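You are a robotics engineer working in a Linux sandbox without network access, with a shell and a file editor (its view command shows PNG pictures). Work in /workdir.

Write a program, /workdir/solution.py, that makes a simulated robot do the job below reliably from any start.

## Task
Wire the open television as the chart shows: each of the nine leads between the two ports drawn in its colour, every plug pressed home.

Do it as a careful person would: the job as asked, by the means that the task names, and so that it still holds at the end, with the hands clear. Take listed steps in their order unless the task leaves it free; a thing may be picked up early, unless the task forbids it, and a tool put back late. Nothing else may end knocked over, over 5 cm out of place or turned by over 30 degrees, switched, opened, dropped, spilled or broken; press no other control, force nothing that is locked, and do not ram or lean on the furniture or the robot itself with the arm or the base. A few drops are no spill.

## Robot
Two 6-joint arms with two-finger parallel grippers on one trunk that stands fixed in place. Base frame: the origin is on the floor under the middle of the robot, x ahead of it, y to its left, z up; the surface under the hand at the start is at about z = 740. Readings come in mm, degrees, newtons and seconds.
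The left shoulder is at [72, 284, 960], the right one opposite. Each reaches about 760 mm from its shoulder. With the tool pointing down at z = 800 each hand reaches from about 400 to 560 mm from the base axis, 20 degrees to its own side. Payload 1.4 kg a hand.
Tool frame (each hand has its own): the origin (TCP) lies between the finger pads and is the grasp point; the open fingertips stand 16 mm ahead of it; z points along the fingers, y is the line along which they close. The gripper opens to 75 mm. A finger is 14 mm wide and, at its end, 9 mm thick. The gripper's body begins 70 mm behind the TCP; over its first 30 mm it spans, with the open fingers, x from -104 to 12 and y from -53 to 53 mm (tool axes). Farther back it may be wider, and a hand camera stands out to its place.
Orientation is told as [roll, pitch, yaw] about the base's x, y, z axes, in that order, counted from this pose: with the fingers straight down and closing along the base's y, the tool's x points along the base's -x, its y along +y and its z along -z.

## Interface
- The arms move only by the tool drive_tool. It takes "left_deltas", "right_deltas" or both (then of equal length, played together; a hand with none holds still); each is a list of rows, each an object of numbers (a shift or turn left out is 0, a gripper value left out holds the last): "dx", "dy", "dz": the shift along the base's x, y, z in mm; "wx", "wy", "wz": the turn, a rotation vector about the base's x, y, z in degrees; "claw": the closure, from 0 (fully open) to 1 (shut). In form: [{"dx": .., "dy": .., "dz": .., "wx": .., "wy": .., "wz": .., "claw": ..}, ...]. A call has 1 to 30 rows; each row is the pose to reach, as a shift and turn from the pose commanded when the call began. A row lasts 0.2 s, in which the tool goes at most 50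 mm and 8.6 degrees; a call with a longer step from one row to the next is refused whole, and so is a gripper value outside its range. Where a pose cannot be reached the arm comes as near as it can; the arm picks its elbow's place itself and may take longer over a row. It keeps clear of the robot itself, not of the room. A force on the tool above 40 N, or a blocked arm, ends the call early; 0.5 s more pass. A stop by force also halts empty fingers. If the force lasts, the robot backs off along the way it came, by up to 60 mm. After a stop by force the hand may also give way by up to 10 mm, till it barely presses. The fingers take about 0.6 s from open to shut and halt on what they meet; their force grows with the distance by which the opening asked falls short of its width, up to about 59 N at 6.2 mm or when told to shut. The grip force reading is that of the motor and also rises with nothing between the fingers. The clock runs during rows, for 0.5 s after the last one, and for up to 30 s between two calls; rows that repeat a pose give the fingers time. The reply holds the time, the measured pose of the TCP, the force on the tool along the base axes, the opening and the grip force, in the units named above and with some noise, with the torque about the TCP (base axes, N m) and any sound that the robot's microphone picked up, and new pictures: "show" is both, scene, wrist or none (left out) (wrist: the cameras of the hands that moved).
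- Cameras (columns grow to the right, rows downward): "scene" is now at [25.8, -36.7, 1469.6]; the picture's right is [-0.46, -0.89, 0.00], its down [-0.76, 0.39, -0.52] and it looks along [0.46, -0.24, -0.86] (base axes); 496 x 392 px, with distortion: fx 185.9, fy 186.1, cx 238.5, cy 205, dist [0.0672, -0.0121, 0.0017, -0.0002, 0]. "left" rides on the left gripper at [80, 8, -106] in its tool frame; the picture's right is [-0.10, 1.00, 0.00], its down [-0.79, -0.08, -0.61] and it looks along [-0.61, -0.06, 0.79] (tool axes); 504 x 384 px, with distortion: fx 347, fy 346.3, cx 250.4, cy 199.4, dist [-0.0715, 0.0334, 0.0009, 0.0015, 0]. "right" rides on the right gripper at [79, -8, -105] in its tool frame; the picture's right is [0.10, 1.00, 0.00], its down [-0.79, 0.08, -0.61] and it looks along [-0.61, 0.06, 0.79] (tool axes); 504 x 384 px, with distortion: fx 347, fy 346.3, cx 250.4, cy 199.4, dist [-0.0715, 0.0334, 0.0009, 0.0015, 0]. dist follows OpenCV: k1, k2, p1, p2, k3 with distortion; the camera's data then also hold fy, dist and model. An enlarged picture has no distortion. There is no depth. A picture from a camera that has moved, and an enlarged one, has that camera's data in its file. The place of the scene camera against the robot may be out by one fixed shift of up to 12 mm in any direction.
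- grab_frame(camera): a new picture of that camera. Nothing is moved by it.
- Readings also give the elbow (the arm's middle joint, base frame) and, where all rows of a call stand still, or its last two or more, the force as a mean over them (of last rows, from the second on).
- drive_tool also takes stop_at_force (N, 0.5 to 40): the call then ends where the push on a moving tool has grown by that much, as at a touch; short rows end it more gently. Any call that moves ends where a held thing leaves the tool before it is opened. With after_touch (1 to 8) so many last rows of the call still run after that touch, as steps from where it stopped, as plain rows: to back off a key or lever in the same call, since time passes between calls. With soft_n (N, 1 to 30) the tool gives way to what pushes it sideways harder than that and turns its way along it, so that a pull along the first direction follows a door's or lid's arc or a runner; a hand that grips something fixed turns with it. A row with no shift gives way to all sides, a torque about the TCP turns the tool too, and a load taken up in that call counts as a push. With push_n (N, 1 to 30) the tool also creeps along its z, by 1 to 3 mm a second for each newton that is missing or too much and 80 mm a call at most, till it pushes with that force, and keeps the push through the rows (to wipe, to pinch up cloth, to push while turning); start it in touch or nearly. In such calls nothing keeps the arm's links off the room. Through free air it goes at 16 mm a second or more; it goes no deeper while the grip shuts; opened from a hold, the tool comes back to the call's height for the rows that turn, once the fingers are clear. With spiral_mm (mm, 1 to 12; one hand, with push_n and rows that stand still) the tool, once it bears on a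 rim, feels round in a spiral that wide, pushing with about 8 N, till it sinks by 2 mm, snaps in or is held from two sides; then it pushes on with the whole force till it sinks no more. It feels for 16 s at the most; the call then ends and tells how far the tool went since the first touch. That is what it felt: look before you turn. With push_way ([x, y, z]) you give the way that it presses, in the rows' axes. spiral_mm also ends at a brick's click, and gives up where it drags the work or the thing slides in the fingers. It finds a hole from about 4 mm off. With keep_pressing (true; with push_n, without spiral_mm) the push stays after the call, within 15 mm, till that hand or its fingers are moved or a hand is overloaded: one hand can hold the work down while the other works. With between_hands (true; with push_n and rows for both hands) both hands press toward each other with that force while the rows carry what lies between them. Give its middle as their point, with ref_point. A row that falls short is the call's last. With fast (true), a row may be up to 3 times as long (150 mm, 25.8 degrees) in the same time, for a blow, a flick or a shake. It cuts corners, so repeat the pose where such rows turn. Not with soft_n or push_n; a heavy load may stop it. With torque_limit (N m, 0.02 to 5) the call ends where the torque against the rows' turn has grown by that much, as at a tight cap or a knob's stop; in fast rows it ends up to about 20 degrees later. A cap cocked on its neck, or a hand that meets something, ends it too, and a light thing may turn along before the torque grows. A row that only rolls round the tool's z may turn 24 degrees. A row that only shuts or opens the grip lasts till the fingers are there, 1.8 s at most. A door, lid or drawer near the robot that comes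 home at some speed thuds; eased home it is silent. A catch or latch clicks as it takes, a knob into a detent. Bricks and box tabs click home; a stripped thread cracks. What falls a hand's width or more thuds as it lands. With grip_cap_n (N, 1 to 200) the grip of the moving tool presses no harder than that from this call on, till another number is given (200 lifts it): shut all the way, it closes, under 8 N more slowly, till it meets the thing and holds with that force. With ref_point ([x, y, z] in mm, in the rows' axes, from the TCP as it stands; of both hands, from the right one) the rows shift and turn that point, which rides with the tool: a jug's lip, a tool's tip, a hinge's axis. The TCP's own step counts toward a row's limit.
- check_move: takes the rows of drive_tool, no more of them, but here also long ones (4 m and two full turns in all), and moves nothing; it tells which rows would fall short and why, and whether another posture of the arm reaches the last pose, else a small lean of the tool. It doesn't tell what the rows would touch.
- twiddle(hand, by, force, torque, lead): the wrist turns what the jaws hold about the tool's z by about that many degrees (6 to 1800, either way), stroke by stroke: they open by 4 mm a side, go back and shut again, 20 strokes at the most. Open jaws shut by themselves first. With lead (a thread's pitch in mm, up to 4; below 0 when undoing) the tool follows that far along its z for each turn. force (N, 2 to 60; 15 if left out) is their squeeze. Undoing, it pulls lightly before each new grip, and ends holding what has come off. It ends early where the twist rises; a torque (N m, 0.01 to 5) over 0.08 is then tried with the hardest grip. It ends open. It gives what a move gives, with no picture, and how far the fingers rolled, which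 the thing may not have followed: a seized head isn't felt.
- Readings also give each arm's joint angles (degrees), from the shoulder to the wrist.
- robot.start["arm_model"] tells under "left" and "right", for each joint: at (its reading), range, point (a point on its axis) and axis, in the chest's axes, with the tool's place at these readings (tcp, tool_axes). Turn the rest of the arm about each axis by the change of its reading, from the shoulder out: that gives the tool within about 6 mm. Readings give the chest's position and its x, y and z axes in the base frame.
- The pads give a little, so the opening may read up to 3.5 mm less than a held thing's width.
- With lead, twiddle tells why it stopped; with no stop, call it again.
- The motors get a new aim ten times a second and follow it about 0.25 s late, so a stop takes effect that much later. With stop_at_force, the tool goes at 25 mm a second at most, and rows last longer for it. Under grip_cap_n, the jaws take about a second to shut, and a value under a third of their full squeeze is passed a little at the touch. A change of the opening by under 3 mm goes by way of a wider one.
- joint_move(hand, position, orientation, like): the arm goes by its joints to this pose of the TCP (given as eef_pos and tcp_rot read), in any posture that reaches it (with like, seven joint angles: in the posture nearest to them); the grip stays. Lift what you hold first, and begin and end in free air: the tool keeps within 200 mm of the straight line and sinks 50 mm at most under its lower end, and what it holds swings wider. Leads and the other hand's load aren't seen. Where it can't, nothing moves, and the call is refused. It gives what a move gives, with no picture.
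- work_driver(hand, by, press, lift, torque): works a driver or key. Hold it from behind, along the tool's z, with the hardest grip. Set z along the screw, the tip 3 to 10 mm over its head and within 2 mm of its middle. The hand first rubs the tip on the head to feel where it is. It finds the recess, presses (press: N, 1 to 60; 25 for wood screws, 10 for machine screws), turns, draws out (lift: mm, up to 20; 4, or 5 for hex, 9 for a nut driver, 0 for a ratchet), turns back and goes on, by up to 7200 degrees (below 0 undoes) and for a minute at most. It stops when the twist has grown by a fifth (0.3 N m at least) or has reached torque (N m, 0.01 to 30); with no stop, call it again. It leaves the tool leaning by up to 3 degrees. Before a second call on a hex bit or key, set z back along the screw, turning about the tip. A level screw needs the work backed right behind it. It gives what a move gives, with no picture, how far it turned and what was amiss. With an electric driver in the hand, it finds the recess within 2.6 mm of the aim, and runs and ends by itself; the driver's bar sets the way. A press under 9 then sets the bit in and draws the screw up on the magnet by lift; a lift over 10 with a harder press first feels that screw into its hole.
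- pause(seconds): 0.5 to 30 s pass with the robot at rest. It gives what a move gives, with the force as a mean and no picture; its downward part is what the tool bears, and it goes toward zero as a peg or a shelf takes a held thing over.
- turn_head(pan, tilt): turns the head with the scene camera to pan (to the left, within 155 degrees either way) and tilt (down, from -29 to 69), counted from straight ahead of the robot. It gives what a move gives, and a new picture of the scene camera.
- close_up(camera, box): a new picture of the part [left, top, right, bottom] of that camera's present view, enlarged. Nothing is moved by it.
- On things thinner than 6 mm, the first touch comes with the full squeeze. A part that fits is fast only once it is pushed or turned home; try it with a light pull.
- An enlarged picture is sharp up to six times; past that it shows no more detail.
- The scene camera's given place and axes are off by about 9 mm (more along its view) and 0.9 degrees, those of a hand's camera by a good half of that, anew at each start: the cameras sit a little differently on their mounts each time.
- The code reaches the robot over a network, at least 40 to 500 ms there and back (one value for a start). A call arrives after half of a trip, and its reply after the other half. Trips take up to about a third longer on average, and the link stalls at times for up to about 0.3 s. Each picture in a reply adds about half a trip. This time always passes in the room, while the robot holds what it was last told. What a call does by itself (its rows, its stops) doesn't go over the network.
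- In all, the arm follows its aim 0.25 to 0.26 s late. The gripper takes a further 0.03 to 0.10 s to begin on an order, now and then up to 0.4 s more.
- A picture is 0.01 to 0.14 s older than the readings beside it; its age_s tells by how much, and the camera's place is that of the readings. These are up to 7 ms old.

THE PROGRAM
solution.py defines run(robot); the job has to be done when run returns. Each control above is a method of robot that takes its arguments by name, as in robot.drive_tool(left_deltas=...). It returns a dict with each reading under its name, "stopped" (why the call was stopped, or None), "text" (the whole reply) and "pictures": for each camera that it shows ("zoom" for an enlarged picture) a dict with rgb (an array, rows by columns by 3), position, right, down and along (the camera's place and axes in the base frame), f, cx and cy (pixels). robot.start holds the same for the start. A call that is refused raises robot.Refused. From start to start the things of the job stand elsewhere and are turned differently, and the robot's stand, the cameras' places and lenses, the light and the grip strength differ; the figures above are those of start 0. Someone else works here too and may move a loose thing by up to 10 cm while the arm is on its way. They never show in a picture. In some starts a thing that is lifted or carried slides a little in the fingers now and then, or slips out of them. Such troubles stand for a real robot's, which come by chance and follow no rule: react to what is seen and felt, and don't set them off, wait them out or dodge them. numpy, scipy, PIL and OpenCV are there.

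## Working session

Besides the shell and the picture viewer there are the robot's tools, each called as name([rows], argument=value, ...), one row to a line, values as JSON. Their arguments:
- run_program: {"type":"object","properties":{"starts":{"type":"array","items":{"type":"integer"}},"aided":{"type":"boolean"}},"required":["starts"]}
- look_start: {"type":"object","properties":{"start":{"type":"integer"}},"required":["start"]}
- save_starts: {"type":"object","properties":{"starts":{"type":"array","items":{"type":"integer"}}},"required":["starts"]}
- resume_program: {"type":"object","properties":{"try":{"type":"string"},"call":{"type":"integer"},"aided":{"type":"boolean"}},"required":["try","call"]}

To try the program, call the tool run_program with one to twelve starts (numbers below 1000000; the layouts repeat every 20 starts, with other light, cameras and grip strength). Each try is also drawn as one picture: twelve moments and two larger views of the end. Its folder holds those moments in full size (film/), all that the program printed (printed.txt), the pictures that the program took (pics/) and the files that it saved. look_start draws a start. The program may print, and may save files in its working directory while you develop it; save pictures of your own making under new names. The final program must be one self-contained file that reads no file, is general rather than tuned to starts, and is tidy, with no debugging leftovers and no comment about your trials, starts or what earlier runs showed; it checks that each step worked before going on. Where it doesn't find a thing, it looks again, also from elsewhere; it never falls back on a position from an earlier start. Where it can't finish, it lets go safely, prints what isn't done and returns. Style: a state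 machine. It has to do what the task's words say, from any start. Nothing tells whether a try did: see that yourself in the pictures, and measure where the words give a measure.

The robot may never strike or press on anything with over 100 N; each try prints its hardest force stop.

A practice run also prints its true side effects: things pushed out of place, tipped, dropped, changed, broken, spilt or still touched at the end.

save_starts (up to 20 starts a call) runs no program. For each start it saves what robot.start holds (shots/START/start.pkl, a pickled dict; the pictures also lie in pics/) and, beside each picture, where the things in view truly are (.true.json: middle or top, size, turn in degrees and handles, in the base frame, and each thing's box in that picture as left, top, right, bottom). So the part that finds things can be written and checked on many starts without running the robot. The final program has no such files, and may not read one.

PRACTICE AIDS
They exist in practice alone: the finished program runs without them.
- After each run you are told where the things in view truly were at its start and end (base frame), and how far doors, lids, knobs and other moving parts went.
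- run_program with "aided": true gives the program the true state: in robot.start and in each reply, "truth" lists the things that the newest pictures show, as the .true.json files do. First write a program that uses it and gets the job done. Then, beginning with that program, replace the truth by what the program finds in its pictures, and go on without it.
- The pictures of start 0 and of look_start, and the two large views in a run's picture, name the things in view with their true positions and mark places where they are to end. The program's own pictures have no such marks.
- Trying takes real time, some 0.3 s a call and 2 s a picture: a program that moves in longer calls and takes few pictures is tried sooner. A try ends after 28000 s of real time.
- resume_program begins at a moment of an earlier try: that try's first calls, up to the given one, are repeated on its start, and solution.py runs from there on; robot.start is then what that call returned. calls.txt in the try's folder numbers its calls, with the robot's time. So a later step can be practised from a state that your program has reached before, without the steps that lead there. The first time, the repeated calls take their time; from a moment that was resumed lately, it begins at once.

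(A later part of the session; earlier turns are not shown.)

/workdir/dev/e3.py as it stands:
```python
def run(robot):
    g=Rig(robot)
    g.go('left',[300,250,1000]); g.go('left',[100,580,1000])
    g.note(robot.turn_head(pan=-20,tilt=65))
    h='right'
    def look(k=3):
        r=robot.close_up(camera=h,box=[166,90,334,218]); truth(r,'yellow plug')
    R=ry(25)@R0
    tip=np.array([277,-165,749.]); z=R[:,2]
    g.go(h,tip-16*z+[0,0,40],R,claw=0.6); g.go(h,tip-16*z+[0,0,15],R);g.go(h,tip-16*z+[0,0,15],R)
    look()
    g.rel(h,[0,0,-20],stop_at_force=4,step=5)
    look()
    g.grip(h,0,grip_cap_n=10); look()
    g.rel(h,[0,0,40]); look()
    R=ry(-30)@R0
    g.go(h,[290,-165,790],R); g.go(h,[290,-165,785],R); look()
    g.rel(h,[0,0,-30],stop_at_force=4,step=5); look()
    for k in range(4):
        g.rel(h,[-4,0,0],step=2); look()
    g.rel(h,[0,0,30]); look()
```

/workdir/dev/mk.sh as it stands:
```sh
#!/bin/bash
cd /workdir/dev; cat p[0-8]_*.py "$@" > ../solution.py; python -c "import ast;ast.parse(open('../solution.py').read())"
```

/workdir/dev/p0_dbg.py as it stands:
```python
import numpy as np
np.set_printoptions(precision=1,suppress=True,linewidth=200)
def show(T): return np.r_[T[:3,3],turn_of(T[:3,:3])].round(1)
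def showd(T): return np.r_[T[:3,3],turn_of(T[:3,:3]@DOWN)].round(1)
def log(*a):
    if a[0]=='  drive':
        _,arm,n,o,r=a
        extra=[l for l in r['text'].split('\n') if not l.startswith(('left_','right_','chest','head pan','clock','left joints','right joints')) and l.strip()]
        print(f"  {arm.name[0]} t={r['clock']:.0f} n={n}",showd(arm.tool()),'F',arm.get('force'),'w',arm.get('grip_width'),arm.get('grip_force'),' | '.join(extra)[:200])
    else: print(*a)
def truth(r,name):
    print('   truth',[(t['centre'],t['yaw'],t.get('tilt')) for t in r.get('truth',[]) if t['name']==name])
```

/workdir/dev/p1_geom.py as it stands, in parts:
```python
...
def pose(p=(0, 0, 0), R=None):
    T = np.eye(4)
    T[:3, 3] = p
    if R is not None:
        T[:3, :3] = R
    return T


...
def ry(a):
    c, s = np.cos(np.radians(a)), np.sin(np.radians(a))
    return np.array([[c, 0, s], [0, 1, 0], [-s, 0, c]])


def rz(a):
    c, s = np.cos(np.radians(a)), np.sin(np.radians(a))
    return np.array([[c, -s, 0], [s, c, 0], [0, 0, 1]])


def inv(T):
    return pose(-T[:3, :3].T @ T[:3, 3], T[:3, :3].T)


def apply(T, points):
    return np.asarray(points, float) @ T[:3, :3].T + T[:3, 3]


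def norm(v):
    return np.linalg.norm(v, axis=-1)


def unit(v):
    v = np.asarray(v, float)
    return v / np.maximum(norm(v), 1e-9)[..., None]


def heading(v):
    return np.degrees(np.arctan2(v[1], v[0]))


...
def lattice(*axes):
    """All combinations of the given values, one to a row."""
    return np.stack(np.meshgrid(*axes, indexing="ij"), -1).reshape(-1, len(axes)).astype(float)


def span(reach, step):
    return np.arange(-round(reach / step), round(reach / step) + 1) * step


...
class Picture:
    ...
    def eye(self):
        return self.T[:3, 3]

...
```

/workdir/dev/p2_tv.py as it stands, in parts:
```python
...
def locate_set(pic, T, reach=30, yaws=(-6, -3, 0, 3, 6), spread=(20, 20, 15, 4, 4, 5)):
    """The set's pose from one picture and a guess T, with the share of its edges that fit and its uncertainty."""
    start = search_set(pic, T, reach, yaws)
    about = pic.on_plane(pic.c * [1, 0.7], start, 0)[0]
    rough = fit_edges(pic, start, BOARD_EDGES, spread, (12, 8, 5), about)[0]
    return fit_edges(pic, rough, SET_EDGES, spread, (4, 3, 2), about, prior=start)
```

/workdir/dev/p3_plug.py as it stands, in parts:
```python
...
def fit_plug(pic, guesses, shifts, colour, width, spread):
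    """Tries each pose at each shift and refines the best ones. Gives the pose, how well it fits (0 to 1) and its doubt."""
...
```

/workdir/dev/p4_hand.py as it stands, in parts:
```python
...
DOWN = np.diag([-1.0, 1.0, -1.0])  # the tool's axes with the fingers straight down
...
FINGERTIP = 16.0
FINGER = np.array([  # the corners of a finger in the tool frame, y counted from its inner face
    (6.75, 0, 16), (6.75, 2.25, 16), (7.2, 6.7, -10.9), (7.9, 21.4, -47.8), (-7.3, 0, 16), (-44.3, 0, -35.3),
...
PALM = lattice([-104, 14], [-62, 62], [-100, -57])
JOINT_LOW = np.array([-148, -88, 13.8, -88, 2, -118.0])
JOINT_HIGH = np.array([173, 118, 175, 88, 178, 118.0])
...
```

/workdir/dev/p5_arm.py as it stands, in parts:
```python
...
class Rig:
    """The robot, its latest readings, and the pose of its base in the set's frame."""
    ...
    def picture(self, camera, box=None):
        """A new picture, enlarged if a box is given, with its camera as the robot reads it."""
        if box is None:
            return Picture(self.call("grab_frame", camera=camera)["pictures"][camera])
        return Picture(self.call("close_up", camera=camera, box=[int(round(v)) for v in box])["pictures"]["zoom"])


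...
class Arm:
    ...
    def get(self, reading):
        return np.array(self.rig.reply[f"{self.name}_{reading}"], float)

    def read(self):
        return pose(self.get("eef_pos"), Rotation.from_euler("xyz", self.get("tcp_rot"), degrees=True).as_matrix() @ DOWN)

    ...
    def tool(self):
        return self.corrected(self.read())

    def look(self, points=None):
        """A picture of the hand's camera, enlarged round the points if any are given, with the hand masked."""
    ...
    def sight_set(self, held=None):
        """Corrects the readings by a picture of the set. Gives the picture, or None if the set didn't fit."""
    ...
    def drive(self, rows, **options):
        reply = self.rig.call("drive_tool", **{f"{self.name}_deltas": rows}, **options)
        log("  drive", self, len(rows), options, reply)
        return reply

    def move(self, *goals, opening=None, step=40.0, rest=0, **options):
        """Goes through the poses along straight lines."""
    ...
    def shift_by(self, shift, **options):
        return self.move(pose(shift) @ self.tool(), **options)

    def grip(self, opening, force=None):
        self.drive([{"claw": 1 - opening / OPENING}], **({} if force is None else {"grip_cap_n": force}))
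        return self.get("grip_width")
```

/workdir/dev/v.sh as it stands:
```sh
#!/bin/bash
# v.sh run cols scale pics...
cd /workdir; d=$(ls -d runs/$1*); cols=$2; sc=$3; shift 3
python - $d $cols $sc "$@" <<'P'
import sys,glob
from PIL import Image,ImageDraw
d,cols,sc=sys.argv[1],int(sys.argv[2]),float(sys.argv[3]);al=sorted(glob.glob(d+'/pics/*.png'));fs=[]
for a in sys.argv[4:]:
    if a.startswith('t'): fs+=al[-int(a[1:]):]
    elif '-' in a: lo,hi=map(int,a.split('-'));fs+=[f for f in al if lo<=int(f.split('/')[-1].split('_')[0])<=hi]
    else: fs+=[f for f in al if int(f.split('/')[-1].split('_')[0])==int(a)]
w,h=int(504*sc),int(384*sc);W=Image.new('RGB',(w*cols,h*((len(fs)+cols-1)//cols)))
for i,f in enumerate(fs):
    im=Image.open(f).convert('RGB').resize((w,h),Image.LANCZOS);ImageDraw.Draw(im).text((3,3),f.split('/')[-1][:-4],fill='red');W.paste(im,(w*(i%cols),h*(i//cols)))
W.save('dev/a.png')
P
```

run_program(starts=[0,2,3])

```text
start 0: the program ran to its end; ended at 43 s after 42 calls; force stops 0; side effects: none; picture: runs/018_start0/film.png
truly, at the start (base frame, mm): yellow lead middle [388.0, -165.0, 746.0]; yellow plug middle [275.0, -165.0, 748.0], turned -90.0 degrees; yellow plug middle [501.0, -165.0, 748.0], turned -90.0 degrees; blue lead middle [388.0, -200.0, 746.0]; blue plug middle [275.0, -200.0, 748.0], turned -90.0 degrees; blue plug middle [501.0, -200.0, 748.0], turned -90.0 degrees; brown lead middle [388.0, -235.0, 746.0]; brown plug middle [275.0, -235.0, 748.0], turned -90.0 degrees; brown plug middle [501.0, -235.0, 748.0], turned -90.0 degrees; green lead middle [388.0, -270.0, 746.0]; green plug middle [275.0, -270.0, 748.0], turned -90.0 degrees; green plug middle [501.0, -270.0, 748.0], turned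 -90.0 degrees; white lead middle [388.0, -305.0, 746.0]; white plug middle [275.0, -305.0, 748.0], turned -90.0 degrees; white plug middle [501.0, -305.0, 748.0], turned -90.0 degrees; pink lead middle [388.0, -340.0, 746.0]
truly, at the end (base frame, mm): yellow lead middle [388.0, -165.0, 746.0]; yellow plug middle [275.0, -165.0, 748.0], turned -90.0 degrees; yellow plug middle [501.0, -165.0, 748.0], turned -90.0 degrees; blue lead middle [388.0, -200.0, 746.0]; blue plug middle [275.0, -200.0, 748.0], turned -90.0 degrees; blue plug middle [501.0, -200.0, 748.0], turned -90.0 degrees; brown lead middle [388.0, -235.0, 746.0]; brown plug middle [275.0, -235.0, 748.0], turned -90.0 degrees; green lead middle [388.0, -270.0, 746.0]; green plug middle [275.0, -270.0, 748.0], turned -90.0 degrees; white lead middle [388.0, -305.0, 746.0]; white plug middle [275.0, -305.0, 748.0], turned -90.0 degrees; white plug middle [501.0, -305.0, 748.0], turned -90.0 degrees; pink lead middle [388.0, -340.0, 746.0]; pink plug middle [501.0, -340.0, 748.0], turned -90.0 degrees; purple lead middle [388.0, -375.0, 746.0]
]
  r t=25 n=1 [ 89.1 -13.6  18.7  -0.    0.1   0.2] F [-4.6 -3.4  1. ] w 3.4 0.2 
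  r t=26 n=6 [ 89.9 -15.    6.3   0.3  -0.1   0.2] F [1.7 2.3 8.4] w 3.5 0.3 
sight [ 0.2 -0.2 -0.9  0.  -0.7  0.1] 0.93 [0.2 0.2 0.4 0.2 0.4 0.1]
TOUCH 0 tcp above board 18.6 model 16.1 [1.7 2.3 8.4]
  r t=28 n=1 [ 83.6 -20.3  18.9  -0.8   0.8   0.2] F [-0.5 -0.4 -1.7] w 3.4 0.1 
  r t=29 n=2 [ 94.1 -14.5  36.5   0.6  13.4  -0.5] F [-4.9 -2.5 -0.1] w 3.4 0.0 
sight [-3.1  1.2  0.7 -0.3  0.2  0.5] 0.97 [0.1 0.1 0.3 0.2 0.3 0.1]
  r t=30 n=1 [ 95.3 -15.6  18.1   0.3  14.8   0.2] F [0.  0.6 0.2] w 3.4 0.0 
  r t=32 n=6 [ 94.3 -14.3   7.5   0.7  15.2   0.1] F [3.5 1.1 7. ] w 3.5 0.4 
sight [ 0.1 -1.7 -1.3 -0.1  0.6  0.3] 0.96 [0.1 0.2 0.4 0.2 0.5 0.1]
TOUCH 15 tcp above board 20.3 model 17.4 [3.5 1.1 7. ]
  r t=33 n=1 [ 91.  -19.9  17.6  -0.   16.8  -0.4] F [ 0.3  0.3 -2.4] w 3.4 0.1 
  r t=34 n=2 [ 94.7 -15.7  35.4  -0.   23.6   0.1] F [-6.9 -4.3  0.9] w 3.4 0.0 
sight [-1.6  2.1  1.4 -0.1 -0.4  0.1] 0.99 [0.1 0.1 0.2 0.2 0.3 0.1]
  r t=35 n=1 [ 95.  -16.5  15.9  -0.2  25.2  -0. ] F [-0.8 -0.1  1.3] w 3.4 0.1 
  r t=37 n=5 [ 94.6 -14.4   8.1  -0.1  25.4   0.2] F [-0.1 -0.7  5.9] w 3.4 0.0 
sight [-0.8 -1.5 -1.  -0.3  0.6  0.2] 0.87 [0.1 0.1 0.3 0.2 0.3 0.1]
TOUCH 25 tcp above board 20.1 model 17.6 [-0.1 -0.7  5.9]
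  r t=38 n=1 [ 93.6 -17.4  18.2   0.3  26.2  -0.2] F [ 7.2  4.  -1.3] w 3.4 0.1 
  r t=39 n=2 [ 93.6 -17.1  19.2   0.4  26.1  -0.2] F [ 2.2  1.7 -1. ] w 3.4 0.2 right hand out of reach, approached as far as the arm can: row 1 (row 1: joint 4 at its end (1 is at the shoulder); short by 6.0 mm and 5.0 degrees)
sight [ 0.   0.7  0.9  0.2 -0.   0.1] 0.97 [0.1 0.1 0.3 0.2 0.3 0.1]
  r t=40 n=2 [ 91.9 -16.7  20.7   0.2  26.1  -0.2] F [ 1.2  1.  -0.6] w 3.4 0.1 right hand out of reach, approached as far as the arm can: row 1 (row 1: joint 4 at its end (1 is at the shoulder); short by 4.0 mm and 4.0 degrees)
  r t=41 n=7 [ 91.9 -16.2  21.2   0.5  26.3  -0.1] F [2.3 1.9 0.7] w 3.4 0.0 right hand out of reach, approached as far as the arm can: row 2 (row 2: joint 4 at its end (1 is at the shoulder); short by 5.0 mm and 2.0 degrees)
sight [ 0.5  0.3 -0.5  0.1 -0.3 -0. ] 0.97 [0.1 0.1 0.3 0.2 0.3 0.1]
TOUCH 35 tcp above board 33.3 model 17.6 [2.3 1.9 0.7]
  r t=42 n=1 [ 90.7 -16.7  22.3   0.2  26.3  -0.1] F [0.6 1.1 0.3] w 3.4 0.0 right hand out of reach, approached as far as the arm can: row 1 (row 1: joint 4 at its end (1 is at the shoulder); short by 31.0 mm and 0.0 degrees)

start 2: the program ran to its end; ended at 43 s after 42 calls; force stops 0; side effects: none; picture: runs/018_start2/film.png
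truly, at the start (base frame, mm): yellow lead middle [391.0, -218.0, 746.0]; yellow plug middle [278.0, -211.0, 748.0], turned -94.0 degrees; yellow plug middle [504.0, -226.0, 748.0], turned -94.0 degrees; blue lead middle [389.0, -253.0, 746.0]; blue plug middle [276.0, -246.0, 748.0], turned -94.0 degrees; blue plug middle [501.0, -261.0, 748.0], turned -94.0 degrees; brown lead middle [386.0, -288.0, 746.0]; brown plug middle [274.0, -280.0, 748.0], turned -94.0 degrees; brown plug middle [499.0, -296.0, 748.0], turned -94.0 degrees; green lead middle [384.0, -323.0, 746.0]; green plug middle [271.0, -315.0, 748.0], turned -94.0 degrees; green plug middle [497.0, -331.0, 748.0], turned -94.0 degrees; white lead middle [382.0, -358.0, 746.0]; white plug middle [269.0, -350.0, 748.0], turned -94.0 degrees; white plug middle [494.0, -366.0, 748.0], turned -94.0 degrees; pink lead middle [379.0, -393.0, 746.0]
truly, at the end (base frame, mm): yellow lead middle [391.0, -218.0, 746.0]; yellow plug middle [278.0, -211.0, 748.0], turned -94.0 degrees; yellow plug middle [504.0, -226.0, 748.0], turned -94.0 degrees; blue lead middle [389.0, -253.0, 746.0]; blue plug middle [276.0, -246.0, 748.0], turned -94.0 degrees; blue plug middle [501.0, -261.0, 748.0], turned -94.0 degrees; brown lead middle [386.0, -288.0, 746.0]; brown plug middle [499.0, -296.0, 748.0], turned -94.0 degrees; green lead middle [384.0, -323.0, 746.0]; green plug middle [497.0, -331.0, 748.0], turned -94.0 degrees; white lead middle [382.0, -358.0, 746.0]; white plug middle [494.0, -366.0, 748.0], turned -94.0 degrees; pink lead middle [379.0, -393.0, 746.0]; pink plug middle [492.0, -400.0, 748.0], turned -94.0 degrees; purple lead middle [377.0, -428.0, 746.0]; purple plug middle [264.0, -420.0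, 748.0], turned -94.0 degrees
 [ 93.  -15.5   5.7   0.6  14.8  -0.2] F [1.4 1.1 7. ] w 4.5 0.1 
sight [ 0.6 -0.8 -3.1 -0.5  0.2  0. ] 0.88 [0.1 0.1 0.3 0.1 0.3 0.1]
TOUCH 15 tcp above board 20.4 model 17.3 [1.4 1.1 7. ]
  r t=34 n=1 [ 88.5 -18.2  21.5   0.5  16.3  -0.3] F [-6.3 -4.  -0.4] w 4.5 0.1 
  r t=35 n=2 [125.7   0.4  25.4   5.   11.3   0.8] F [-11.4  -6.   -1.4] w 4.5 0.0 right hand out of reach, approached as far as the arm can: row 2 (row 2: joint 4 at its end (1 is at the shoulder); short by 6.0 mm and 4.0 degrees)
sight [13.  -9.4  2.8 -5.8  0.9 -1.2] 0.37 [0.1 0.2 0.5 0.2 0.5 0.1]
  r t=36 n=2 [122.6  -1.3  18.5   4.7  12.4   0.7] F [-0.6  0.6 -2.1] w 4.5 0.0 right hand out of reach, approached as far as the arm can: row 1 (row 1: joint 4 at its end (1 is at the shoulder); short by 14.0 mm and 7.0 degrees)
  r t=37 n=9 [117.9  -5.6  13.4   4.4  13.9   0.4] F [-4.2 -2.5 -2.7] w 4.5 0.0 right hand out of reach, approached as far as the arm can: row 2 (row 2: joint 4 at its end (1 is at the shoulder); short by 4.0 mm and 2.0 degrees)
sight [ 0.7 -0.5  3.4  0.2 -0.8 -0.1] 0.89 [0.1 0.1 0.2 0.1 0.2 0.1]
TOUCH 25 tcp above board 21.7 model 17.2 [-4.2 -2.5 -2.7]
  r t=38 n=1 [113.3  -6.9  14.3   3.8  13.6   0.3] F [ 4.1  2.8 -2.2] w 4.5 0.1 right hand out of reach, approached as far as the arm can: row 1 (row 1: joint 4 at its end (1 is at the shoulder); short by 24.0 mm and 0.0 degrees)
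  r t=39 n=3 [110.3  -8.7  17.6   3.6  14.1   0.3] F [ 5.8  3.6 -2.4] w 4.5 0.0 right hand out of reach, approached as far as the arm can: row 1 (row 1: joint 4 at its end (1 is at the shoulder); short by 6.0 mm and 7.0 degrees)
sight [-0.6  0.1 -0.3  0.   0.   0. ] 0.9 [0.1 0.1 0.2 0.1 0.2 0.1]
  r t=41 n=3 [109.1  -9.6  16.3   3.5  14.8   0.3] F [-0.1  0.5 -0.8] w 4.5 0.1 right hand out of reach, approached as far as the arm can: row 1 (row 1: joint 4 at its end (1 is at the shoulder); short by 4.0 mm and 7.0 degrees)
  r t=42 n=6 [107.7 -10.5  18.    3.6  15.    0.3] F [-7.9 -2.6 -1.9] w 4.5 0.2 right hand out of reach, approached as far as the arm can: row 1 (row 1: joint 4 at its end (1 is at the shoulder); short by 4.0 mm and 3.0 degrees)
sight [-0.3  0.7 -0.4 -0.  -0.2 -0. ] 0.92 [0.1 0.1 0.3 0.1 0.2 0.1]
TOUCH 35 tcp above board 29.9 model 17.3 [-7.9 -2.6 -1.9]
  r t=43 n=1 [105.8 -10.8  26.7   3.5  14.9   0.3] F [ 2.   0.7 -1.9] w 4.5 0.1 right hand out of reach, approached as far as the arm can: row 1 (row 1: joint 4 at its end (1 is at the shoulder); short by 25.0 mm and 0.0 degrees)

start 3: the program ran to its end; ended at 42 s after 42 calls; force stops 0; side effects: none; picture: runs/018_start3/film.png
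truly, at the start (base frame, mm): yellow lead middle [382.0, -165.0, 746.0]; yellow plug middle [269.0, -174.0, 748.0], turned -86.0 degrees; yellow plug middle [494.0, -157.0, 748.0], turned -86.0 degrees; blue lead middle [384.0, -200.0, 746.0]; blue plug middle [272.0, -209.0, 748.0], turned -86.0 degrees; blue plug middle [497.0, -191.0, 748.0], turned -86.0 degrees; brown lead middle [387.0, -235.0, 746.0]; brown plug middle [274.0, -244.0, 748.0], turned -86.0 degrees; brown plug middle [500.0, -226.0, 748.0], turned -86.0 degrees; green lead middle [390.0, -270.0, 746.0]; green plug middle [277.0, -278.0, 748.0], turned -86.0 degrees; green plug middle [502.0, -261.0, 748.0], turned -86.0 degrees; white lead middle [392.0, -305.0, 746.0]; white plug middle [280.0, -313.0, 748.0], turned -86.0 degrees; white plug middle [505.0, -296.0, 748.0], turned -86.0 degrees; pink lead middle [395.0, -340.0, 746.0]
truly, at the end (base frame, mm): yellow lead middle [382.0, -165.0, 746.0]; yellow plug middle [269.0, -174.0, 748.0], turned -86.0 degrees; yellow plug middle [494.0, -157.0, 748.0], turned -86.0 degrees; blue lead middle [384.0, -200.0, 746.0]; blue plug middle [272.0, -209.0, 748.0], turned -86.0 degrees; brown lead middle [387.0, -235.0, 746.0]; brown plug middle [274.0, -244.0, 748.0], turned -86.0 degrees; green lead middle [390.0, -270.0, 746.0]; green plug middle [502.0, -261.0, 748.0], turned -86.0 degrees; white lead middle [392.0, -305.0, 746.0]; white plug middle [505.0, -296.0, 748.0], turned -86.0 degrees; pink lead middle [395.0, -340.0, 746.0]; pink plug middle [508.0, -331.0, 748.0], turned -86.0 degrees; purple lead middle [398.0, -375.0, 746.0]; purple plug middle [510.0, -366.0, 748.0], turned -86.0 degrees; red lead middle [400.0, -409.0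, 746.0]
32 n=6 [ 96.1 -11.5  19.6   1.9  13.8  -0. ] F [ 3.1  1.4 11.5] w 4.0 0.0 
sight [ 7.  -9.1  5.9 -1.7 -1.4 -0.8] 0.58 [0.1 0.2 0.5 0.2 0.5 0.1]
TOUCH 15 tcp above board 31.1 model 17.3 [ 3.1  1.4 11.5]
  r t=33 n=1 [ 90.7 -16.   24.3   0.7  15.4  -0.1] F [-3.  -1.6 -0.1] w 3.8 0.0 
  r t=34 n=2 [ 90.7 -16.9  23.8   0.6  15.6  -0. ] F [1.7 1.9 0.2] w 3.8 0.0 right hand out of reach, approached as far as the arm can: row 1 (row 1: joint 4 at its end (1 is at the shoulder); short by 3.0 mm and 4.0 degrees)
sight [ 4.3 -7.8 10.3  1.2  2.2  0.6] 0.91 [0.1 0.1 0.3 0.1 0.2 0.1]
  r t=35 n=1 [ 83.3 -24.1  15.1  -0.7  17.9  -0.4] F [-2.7 -2.8  1.3] w 3.8 0.1 right hand out of reach, approached as far as the arm can: row 1 (row 1: joint 4 at its end (1 is at the shoulder); short by 14.0 mm and 7.0 degrees)
  r t=36 n=6 [ 84.5 -25.   15.   -0.3  18.4  -0.6] F [-5.9 -5.   3. ] w 3.8 0.0 right hand out of reach, approached as far as the arm can: row 2 (row 2: joint 4 at its end (1 is at the shoulder); short by 7.0 mm and 2.0 degrees)
sight [ 0.3  0.5 -0.   0.1 -0.1 -0.1] 0.94 [0.1 0.1 0.3 0.2 0.3 0.1]
TOUCH 25 tcp above board 26.6 model 17.5 [-5.9 -5.   3. ]
  r t=37 n=1 [ 82.4 -25.5  15.9  -0.5  18.6  -0.4] F [ 2.4  2.5 -0.1] w 3.8 0.0 right hand out of reach, approached as far as the arm can: row 1 (row 1: joint 4 at its end (1 is at the shoulder); short by 23.0 mm and 0.0 degrees)
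  r t=38 n=3 [ 80.6 -26.7  16.1  -0.6  19.   -0.4] F [ 1.2  1.  -0.4] w 3.8 0.0 right hand out of reach, approached as far as the arm can: row 1 (row 1: joint 4 at its end (1 is at the shoulder); short by 8.0 mm and 5.0 degrees)
sight [-0.   0.1  0.2  0.3 -0.   0. ] 0.97 [0.1 0.2 0.3 0.2 0.3 0.1]
  r t=39 n=3 [ 80.6 -26.6  15.9  -0.9  19.   -0.4] F [ 0.9  0.2 -0.4] w 3.8 0.0 right hand out of reach, approached as far as the arm can: row 1 (row 1: joint 4 at its end (1 is at the shoulder); short by 8.0 mm and 5.0 degrees)
  r t=40 n=7 [ 79.5 -27.   16.3  -0.6  19.4  -0.2] F [4.8 4.3 1. ] w 4.1 0.3 right hand out of reach, approached as far as the arm can: row 1 (row 1: joint 4 at its end (1 is at the shoulder); short by 4.0 mm and 2.0 degrees)
sight [-0.1  0.1  0.1  0.1 -0.1  0. ] 1.0 [0.1 0.2 0.3 0.2 0.3 0.1]
TOUCH 35 tcp above board 27.7 model 17.5 [4.8 4.3 1. ]
  r t=41 n=1 [ 77.6 -29.2  24.   -0.6  19.4  -0.4] F [ 2.8  1.9 -0.5] w 4.1 0.1 right hand out of reach, approached as far as the arm can: row 1 (row 1: joint 4 at its end (1 is at the shoulder); short by 25.0 mm and 0.0 degrees)
```

```bash
cd /workdir; grep -B1 TOUCH runs/018*/printed.txt runs/019*/printed.txt runs/020*/printed.txt -h | grep -v '^--' | paste - - | cut -c1-170
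```

```text
sight [ 0.5  1.2 -1.9 -0.2 -0.2 -0.3] 0.78 [0.3 0.1 0.2 0.1 0.1 0.1]	TOUCH -30 tcp above board 19.9 model 17.2 [-6.6 -5.5 13.1]
sight [-0.3  0.1 -1.2 -0.1  0.1  0.1] 0.89 [0.2 0.2 0.2 0.1 0.1 0.1]	TOUCH -15 tcp above board 19.7 model 17.2 [-0.7 -1.4  9.7]
sight [ 0.2 -0.2 -0.9  0.  -0.7  0.1] 0.93 [0.2 0.2 0.4 0.2 0.4 0.1]	TOUCH 0 tcp above board 18.6 model 16.1 [1.7 2.3 8.4]
sight [ 0.1 -1.7 -1.3 -0.1  0.6  0.3] 0.96 [0.1 0.2 0.4 0.2 0.5 0.1]	TOUCH 15 tcp above board 20.3 model 17.4 [3.5 1.1 7. ]
sight [-0.8 -1.5 -1.  -0.3  0.6  0.2] 0.87 [0.1 0.1 0.3 0.2 0.3 0.1]	TOUCH 25 tcp above board 20.1 model 17.6 [-0.1 -0.7  5.9]
sight [ 0.5  0.3 -0.5  0.1 -0.3 -0. ] 0.97 [0.1 0.1 0.3 0.2 0.3 0.1]	TOUCH 35 tcp above board 33.3 model 17.6 [2.3 1.9 0.7]
sight [ 0.5  1.9 -1.2 -0.2 -0.3 -0.3] 0.78 [0.2 0.1 0.2 0.1 0.1 0.1]	TOUCH -30 tcp above board 20.1 model 17.2 [-5.  -2.7 10.6]
sight [-0.7 -0.2 -1.6 -0.2  0.1  0. ] 0.91 [0.2 0.1 0.2 0.1 0.1 0.1]	TOUCH -15 tcp above board 20.1 model 17.2 [0.1 0.8 9.2]
sight [ 0.1 -0.3 -2.  -0.2  0.5  0.1] 0.86 [0.1 0.1 0.3 0.1 0.2 0.1]	TOUCH 0 tcp above board 19.5 model 16.1 [-0.9 -0.6  7.2]
sight [ 0.6 -0.8 -3.1 -0.5  0.2  0. ] 0.88 [0.1 0.1 0.3 0.1 0.3 0.1]	TOUCH 15 tcp above board 20.4 model 17.3 [1.4 1.1 7. ]
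sight [ 0.7 -0.5  3.4  0.2 -0.8 -0.1] 0.89 [0.1 0.1 0.2 0.1 0.2 0.1]	TOUCH 25 tcp above board 21.7 model 17.2 [-4.2 -2.5 -2.7]
sight [-0.3  0.7 -0.4 -0.  -0.2 -0. ] 0.92 [0.1 0.1 0.3 0.1 0.2 0.1]	TOUCH 35 tcp above board 29.9 model 17.3 [-7.9 -2.6 -1.9]
sight [ 0.1  0.7 -0.7 -0.1 -0.1  0. ] 0.75 [0.2 0.2 0.2 0.1 0.1 0.1]	TOUCH -30 tcp above board 20.0 model 17.2 [-3.9 -3.8  8.7]
sight [-0.3 -0.3 -0.4 -0.   0.1  0.1] 0.85 [0.2 0.1 0.2 0.1 0.1 0.1]	TOUCH -15 tcp above board 20.0 model 17.2 [-1.4 -0.6  7.9]
sight [-0.2 -0.1 -0.2  0.2  0.3  0.1] 0.89 [0.1 0.2 0.3 0.1 0.2 0.1]	TOUCH 0 tcp above board 19.2 model 16.0 [1.1 0.7 6.9]
sight [ 7.  -9.1  5.9 -1.7 -1.4 -0.8] 0.58 [0.1 0.2 0.5 0.2 0.5 0.1]	TOUCH 15 tcp above board 31.1 model 17.3 [ 3.1  1.4 11.5]
sight [ 0.3  0.5 -0.   0.1 -0.1 -0.1] 0.94 [0.1 0.1 0.3 0.2 0.3 0.1]	TOUCH 25 tcp above board 26.6 model 17.5 [-5.9 -5.   3. ]
sight [-0.1  0.1  0.1  0.1 -0.1  0. ] 1.0 [0.1 0.2 0.3 0.2 0.3 0.1]	TOUCH 35 tcp above board 27.7 model 17.5 [4.8 4.3 1. ]grep: runs/019*/printed.txt: No such file or directory
grep: runs/020*/printed.txt: No such file or directory
```

```bash
cd /workdir/dev; python - <<'E'
s=open('p4_hand.py').read()
old=s[s.index('FINGER = np.array'):s.index('JOINT_LOW')]
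new='''FINGER = np.array([  # the corners of a finger as it shows, in the tool frame, y counted from its inner face
    (6.75, 0, 13.2), (6.75, 2.25, 13.2), (7.2, 6.7, -13.7), (7.9, 21.4, -50.6), (-7.3, 0, 13.2), (-44.3, 0, -38.1),
    (-7.3, 2.25, 13.2), (6.4, 23, -60), (6.4, 0, -60), (-60, 0, -60), (-60, 10, -60), (7.2, 0, -13.7),
])
PALM = lattice([-104, 14], [-62, 62], [-100, -60])
'''
s=s.replace(old,new);open('p4_hand.py','w').write(s)
s=open('p0_dbg.py').read()
s=s.replace("def log(*a):","_LOG=None\ndef P(*a):\n    global _LOG\n    if _LOG is None: _LOG=open('log.txt','w')\n    print(*a,file=_LOG,flush=True)\ndef log(*a):").replace("        print(f\"  {arm","        P(f\"  {arm").replace("    else: print(*a)","    else: P(*a)").replace("    print('   truth'","    P('   truth'")
s=s.replace("'right joints'))","'right joints','Picture','picture'))").replace("f\"  {arm.name[0]} t=","f\"  #{getattr(arm.rig,'calls',0)} {arm.name[0]} t=")
open('p0_dbg.py','w').write(s)
E
cat > ecommon.py <<'E'

def setup(robot):
    rig=Rig(robot);L,R=rig.arms['left'],rig.arms['right']
    L.move(pose([300,250,1000],DOWN),pose([100,580,1000],DOWN))
    rig.call('turn_head',pan=-5,tilt=62)
    pic=rig.picture('scene')
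    T,share,d=locate_set(pic,pose([270,-20,788]),reach=120,yaws=span(12,3),spread=(20,20,10,1,1,5))
    log('set',show(T),share);rig.base=inv(T)
    return rig,L,R
_call=Rig.call
def call(self,control,**k):
    self.calls=getattr(self,'calls',0)+1
    self.last=_call(self,control,**k);return self.last
Rig.call=call
def tr(rig,col,i=0):
    ts=[t for t in rig.last.get('truth',[]) if t['name']==col+' plug']
    return sorted(ts,key=lambda t:t['centre'][0])[min(i,len(ts)-1)] if ts else None
def trs(rig,col): return [(t['centre'],t['yaw'],t['tilt']) for t in rig.last.get('truth',[]) if t['name']==col+' plug']
DATA=[]
def zoomhand(arm,col=None,w=None):
    pic=arm.look(apply(arm.tool(),lattice([-20,16],[-16,16],[0,38])))
    if col:
        DATA.append(dict(n=arm.rig.calls,col=col,w=w,mount=arm.mount,tool=arm.tool(),truth=trs(arm.rig,col),opening=float(arm.get('grip_width')),rgb=pic.rgb,f=pic.f,c=pic.c))
        import pickle;pickle.dump(DATA,open('data.pkl','wb'));log('   zoom',arm.rig.calls,trs(arm.rig,col))
    return pic
def pick(arm,P,col,w,lean=25,force=2,u=5,side=0):
    def grasp(P):
        a=unit(P[:3,2]*[1,1,0]);yaw=heading(-a)
        R=rz(yaw)@ry(lean)@DOWN
        return pose(apply(P,[0,side,-15.5])-u*a-[0,0,4.5],R)@pose([7.3,0,-FINGERTIP])
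    arm.move(pose([0,0,50])@grasp(P),opening=w+8)
    for h,reach in ((50,22),(18,6)):
        pic=arm.look(apply(P,lattice([0],[-reach-12,reach+12],[-24-reach,reach])))
        G=[pose(P[:3,3],rz(a)@P[:3,:3]) for a in (-6,0,6)]
        P,sh,d=fit_plug(pic,G,lattice(span(reach,1.),span(reach,1.),[-8,0,8] if h>20 else [0]),col,w,(10,10,10,3,3,3))
        log('plug',P[:3,3],heading(P[:3,2]),round(sh,2))
        arm.move(pose([0,0,16 if h>20 else 10])@grasp(P))
    arm.move(pose([0,0,10])@grasp(P))
    arm.move(pose([0,0,-6])@grasp(P),step=5)
    arm.grip(0,force)
    T=arm.tool();low=apply(T,lattice([-7.3,7],[0],[16]))[:,2].min()
    a=unit(P[:3,2]*[1,1,0]);c=apply(P,[0,0,-12]);log('floor by touch',low,'by sight',c[2]-4.5);c[2]=low+4.5
    H=inv(T)@pose(c+12*a,rz(heading(-a))@ry(-90)@rz(180))
    al=np.degrees(np.arctan2(H[0,2],H[2,2]));H=pose(H[:3,3]*[1,0,1],ry(al));log('H',show(H))
    zoomhand(arm,col,w)
    arm.shift_by([0,0,60])
    return H
def settle(arm,G,tol=1.0,n=4):
    for k in range(n):
        arm.move(G)
        if norm(arm.tool()[:3,3]-G[:3,3])<tol: break
def pivot(R,H,col,w,S,lean,stop=4):
    rig=R.rig
    def tip_at(p,Rm): return pose(np.array(p)-Rm@H[:3,3],Rm)
    R.move(tip_at(S+[13,0,8],lean));R.sight_set(H);zoomhand(R,col,w)
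    R.move(tip_at(S+[13,0,-2],lean))
    R.move(tip_at(S+[13,0,-9],lean),step=3)
    R.shift_by([-8,0,0],step=2)
    for k in range(9):
        zoomhand(R,col,w);t=tr(rig,col)
        if t['tilt']<stop: break
        R.shift_by([-min(4,t['tilt']/4),0,0.3],step=2)
    R.sight_set(H);F=R.tool();log('flush',showd(F))
    R.shift_by([10,0,0]);R.grip(0,200)
    zoomhand(R,col,w)
    R.shift_by([0,0,24]);zoomhand(R,col,w)
    return F
E
cat > e12.py <<'E'
def run(robot):
    rig,L,R=setup(robot)
    R.move(pose([100,0,110],DOWN));R.sight_set()
    col,w='yellow',11
    P=pose([10,-147,-38],ry(-90))
    H=pick(R,P,col,w,side=-2)
    S=np.array([70,52,0.]);lean=ry(-20)@DOWN
    R.move(pose([60,-60,90],lean),pose(S+[10,0,60],lean));R.sight_set(H)
    F=pivot(R,H,col,w,S,lean)
    G=pose([-11,0,16],np.eye(3))@pose(F[:3,3],lean)
    G[1,3]=52
    R.move(G);R.sight_set(H);settle(R,G);zoomhand(R,col,w)
    r=R.drive([{}]*2,push_n=15,push_way=[0,0,-1],spiral_mm=4)
    zoomhand(R,col,w)
    r=R.drive([{}]*6,push_n=25,push_way=[0,0,-1])
    zoomhand(R,col,w)
    R.shift_by([0,0,12],step=3);zoomhand(R,col,w)
    R.shift_by([0,0,10],step=3);zoomhand(R,col,w)
    R.shift_by([0,0,10],step=3);zoomhand(R,col,w)
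    R.grip(25);R.shift_by([0,0,30]);zoomhand(R,col,w)
    R.look()
E
./mk.sh ecommon.py e12.py
```

```text
(no output)
```

run_program(starts=[0], aided=true)

```text
start 0: the program ran to its end; ended at 71 s after 63 calls; force stops 0; side effects: none; picture: runs/019_start0/film.png
truly, at the start (base frame, mm): yellow lead middle [388.0, -165.0, 746.0]; yellow plug middle [275.0, -165.0, 748.0], turned -90.0 degrees; yellow plug middle [501.0, -165.0, 748.0], turned -90.0 degrees; blue lead middle [388.0, -200.0, 746.0]; blue plug middle [275.0, -200.0, 748.0], turned -90.0 degrees; blue plug middle [501.0, -200.0, 748.0], turned -90.0 degrees; brown lead middle [388.0, -235.0, 746.0]; brown plug middle [275.0, -235.0, 748.0], turned -90.0 degrees; brown plug middle [501.0, -235.0, 748.0], turned -90.0 degrees; green lead middle [388.0, -270.0, 746.0]; green plug middle [275.0, -270.0, 748.0], turned -90.0 degrees; green plug middle [501.0, -270.0, 748.0], turned -90.0 degrees; white lead middle [388.0, -305.0, 746.0]; white plug middle [275.0, -305.0, 748.0], turned -90.0 degrees; white plug middle [501.0, -305.0, 748.0], turned -90.0 degrees; pink lead middle [388.0, -340.0, 746.0]
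truly, at the end (base frame, mm): yellow lead middle [369.0, -34.0, 795.0]; yellow plug middle [301.0, 40.0, 782.0], turned -108.0 degrees; yellow plug middle [417.0, -128.0, 768.0], turned -168.0 degrees; blue lead middle [388.0, -200.0, 746.0]; blue plug middle [275.0, -200.0, 748.0], turned -90.0 degrees; blue plug middle [501.0, -200.0, 748.0], turned -90.0 degrees; brown lead middle [388.0, -235.0, 746.0]; brown plug middle [275.0, -235.0, 748.0], turned -90.0 degrees; brown plug middle [501.0, -235.0, 748.0], turned -90.0 degrees; green lead middle [388.0, -270.0, 746.0]; green plug middle [275.0, -270.0, 748.0], turned -90.0 degrees; white lead middle [388.0, -305.0, 746.0]; white plug middle [275.0, -305.0, 748.0], turned -90.0 degrees; white plug middle [501.0, -305.0, 748.0], turned -90.0 degrees; pink lead middle [388.0, -340.0, 746.0]; pink plug middle [501.0, -340.0, 748.0], turned -90.0 degrees
```

```bash
cd /workdir; ls runs/019_start0; tail -n +11 runs/019_start0/log.txt | cut -c1-250 | sed 's/, (\[[45][0-9][0-9].*//'; dev/v.sh 019 4 0.7 t12
```

```text
calls.txt
data.pkl
film
film.png
log.txt
pics
printed.txt
solution.py
  #12 r t=16 n=3 [  25.7 -149.5  -26.4   -0.3   25.2    0.4] F [-1.4 -1.2  4.1] w 19.5 0.0 
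  #13 r t=18 n=1 [  25.7 -149.4  -26.3   -0.3   25.7    0.4] F [ 0.8 -0.3  4.1] w 11.0 2.3 
floor by touch -43.839648593191484 by sight -44.48335635729575
H [12.7  0.  20.6  0.  64.3  0. ]
   zoom 14 [([275.0, -168.0, 749.0], -90.0, 90)
  #15 r t=19 n=2 [  26.5 -150.    23.    -0.1   25.3    0.3] F [-3.1 -1.3 -0.3] w 11.1 1.9 
  #16 r t=22 n=10 [ 80.6  49.5  62.4   0.  -19.8  -0.1] F [-2.8 -4.3 -1.3] w 11.1 2.4 
sight [ 3.4 -1.7  0.9  0.2  0.1 -0.8] 0.87 [0.2 0.1 0.2 0.1 0.1 0.1]
  #18 r t=23 n=1 [ 85.3  56.   32.6   0.2 -20.1   0.4] F [0.7 0.9 0.3] w 11.1 2.1 
sight [ 1.3  0.5 -0.3 -0.1  0.1 -0.3] 0.87 [0.2 0.1 0.2 0.1 0.1 0.1]
   zoom 20 [([341.0, 38.0, 806.0], -89.0, 46)
  #21 r t=24 n=1 [ 89.1  52.2  21.9   0.  -20.2  -0.3] F [-3.  -4.7 -0.3] w 11.1 1.9 
  #22 r t=26 n=3 [ 90.6  52.8  17.8   0.1 -20.3  -0.3] F [ 0.4 -0.5  0.4] w 11.1 1.7 
  #23 r t=27 n=5 [ 82.6  50.6  12.7  -0.2 -19.9  -0. ] F [ 0.6  0.2 -0.1] w 11.1 2.1 
   zoom 24 [([341.0, 31.0, 786.0], -90.0, 46)
  #25 r t=29 n=3 [ 81.2  51.4  13.1  -0.3 -20.4  -0.3] F [3.  1.7 0. ] w 11.1 1.8 
   zoom 26 [([340.0, 31.0, 787.0], -90.0, 46)
  #27 r t=30 n=3 [ 80.2  51.3  13.5  -0.1 -21.1  -0.5] F [ 2.8  1.1 -0.6] w 11.1 2.4 
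   zoom 28 [([339.0, 31.0, 787.0], -90.0, 43)
  #29 r t=32 n=3 [ 78.4  51.7  14.4  -0.1 -21.5  -0.6] F [ 2.9  2.1 -0.6] w 11.1 1.8 
   zoom 30 [([339.0, 31.0, 788.0], -90.0, 38)
  #31 r t=33 n=3 [ 75.4  51.9  16.2  -0.1 -21.7  -0.7] F [ 2.5  0.6 -0.2] w 11.1 2.0 
   zoom 32 [([338.0, 31.0, 788.0], -90.0, 30)
  #33 r t=35 n=3 [ 73.4  52.   16.6   0.2 -22.1  -1. ] F [2.9 1.  0. ] w 11.1 1.6 
   zoom 34 [([337.0, 31.0, 789.0], -90.0, 26)
  #35 r t=36 n=3 [ 69.3  52.   17.2   0.2 -22.1  -0.9] F [ 2.2  1.1 -0.4] w 11.1 2.1 
   zoom 36 [([336.0, 31.0, 789.0], -89.0, 16)
  #37 r t=38 n=3 [ 63.6  52.4  17.3   0.  -22.   -0.8] F [ 1.  -3.5  0.3] w 10.8 2.4 
   zoom 38 [([335.0, 32.0, 789.0], -89.0, 1)
sight [-1.8 -2.   0.6  0.2 -0.   0.2] 0.76 [0.2 0.1 0.2 0.1 0.1 0.1]
flush [ 65.4  50.4  17.3  -0.2 -22.   -1.1]
  #40 r t=39 n=1 [ 67.3  49.9  17.5  -0.3 -21.4  -0.7] F [-0.5 -1.6  1.2] w 10.7 1.8 
  #41 r t=40 n=1 [ 67.1  50.2  17.4  -0.3 -21.1  -0.5] F [ 0.4 -1.2  0.4] w 9.3 58.9 
   zoom 42 [([335.0, 32.0, 789.0], -88.0, 3)
  #43 r t=42 n=1 [ 63.5  45.9  35.7  -1.5 -20.2  -0.3] F [-1.3 -3.5 -1.5] w 9.3 59.0 
   zoom 44 [([332.0, 28.0, 808.0], -88.0, 4)
  #45 r t=43 n=1 [ 56.7  52.4  36.3   0.6 -19.7  -0. ] F [2.2 3.4 0.4] w 9.3 59.0 
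sight [ 0.6  0.6 -0.1 -0.   0.1 -0.1] 0.82 [0.2 0.1 0.2 0.1 0.1 0.1]
  #47 r t=44 n=1 [ 54.4  53.9  35.2   0.4 -20.    0.1] F [1.4 2.2 0.5] w 9.3 58.8 
  #48 r t=45 n=1 [ 54.3  52.6  34.    0.1 -20.3   0.1] F [-0.3  0.2  0.4] w 9.3 59.1 
   zoom 49 [([322.0, 34.0, 806.0], -88.0, 4)
  #50 r t=63 n=2 [ 53.9  54.2  24.7   3.6 -24.4  -2.6] F [-1.3 -3.7  8.5] w 9.3 58.9 right hand out of reach, approached as far as the arm can: row 2 (row 2: the arm would meet the robot's body; short by 0.0 mm and 0.0 degrees) | the right tool went 
   zoom 51 [([325.0, 36.0, 799.0], -90.0, 4)
  #52 r t=64 n=6 [ 54.2  54.2  24.7   3.4 -24.8  -1.6] F [ 0.5  0.8 11.3] w 9.3 59.0 right hand out of reach, approached as far as the arm can: row 1 (row 1: the arm would meet the robot's body; short by 0.0 mm and 0.0 degrees)
   zoom 53 [([325.0, 36.0, 799.0], -89.0, 4)
  #54 r t=66 n=4 [ 54.2  53.9  25.2   3.4 -24.7  -1.5] F [-0.1 -0.7  5.3] w 9.3 59.3 
   zoom 55 [([325.0, 36.0, 799.0], -89.0, 4)
  #56 r t=67 n=4 [ 51.4  52.   25.8   2.8 -24.   -1.3] F [ 1.3 -0.1  2.1] w 9.3 59.2 
   zoom 57 [([322.0, 34.0, 799.0], -89.0, 3)
  #58 r t=69 n=4 [ 38.7  38.7  25.6  -0.  -20.8  -0.4] F [ 0.2 -0.3 -1.2] w 9.3 58.9 
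   zoom 59 [([307.0, 20.0, 797.0], -88.0, 3)
  #60 r t=70 n=1 [ 37.6  38.4  25.4  -0.2 -20.6  -0.2] F [ 0.3 -1.1  0. ] w 25.6 0.1 
  #61 r t=71 n=1 [ 37.   38.1  54.7  -0.3 -20.5  -0.1] F [ 0.   0.6 -0.5] w 25.6 0.1 
   zoom 62 [([297.0, 35.0, 783.0], -105.0, 31)
```

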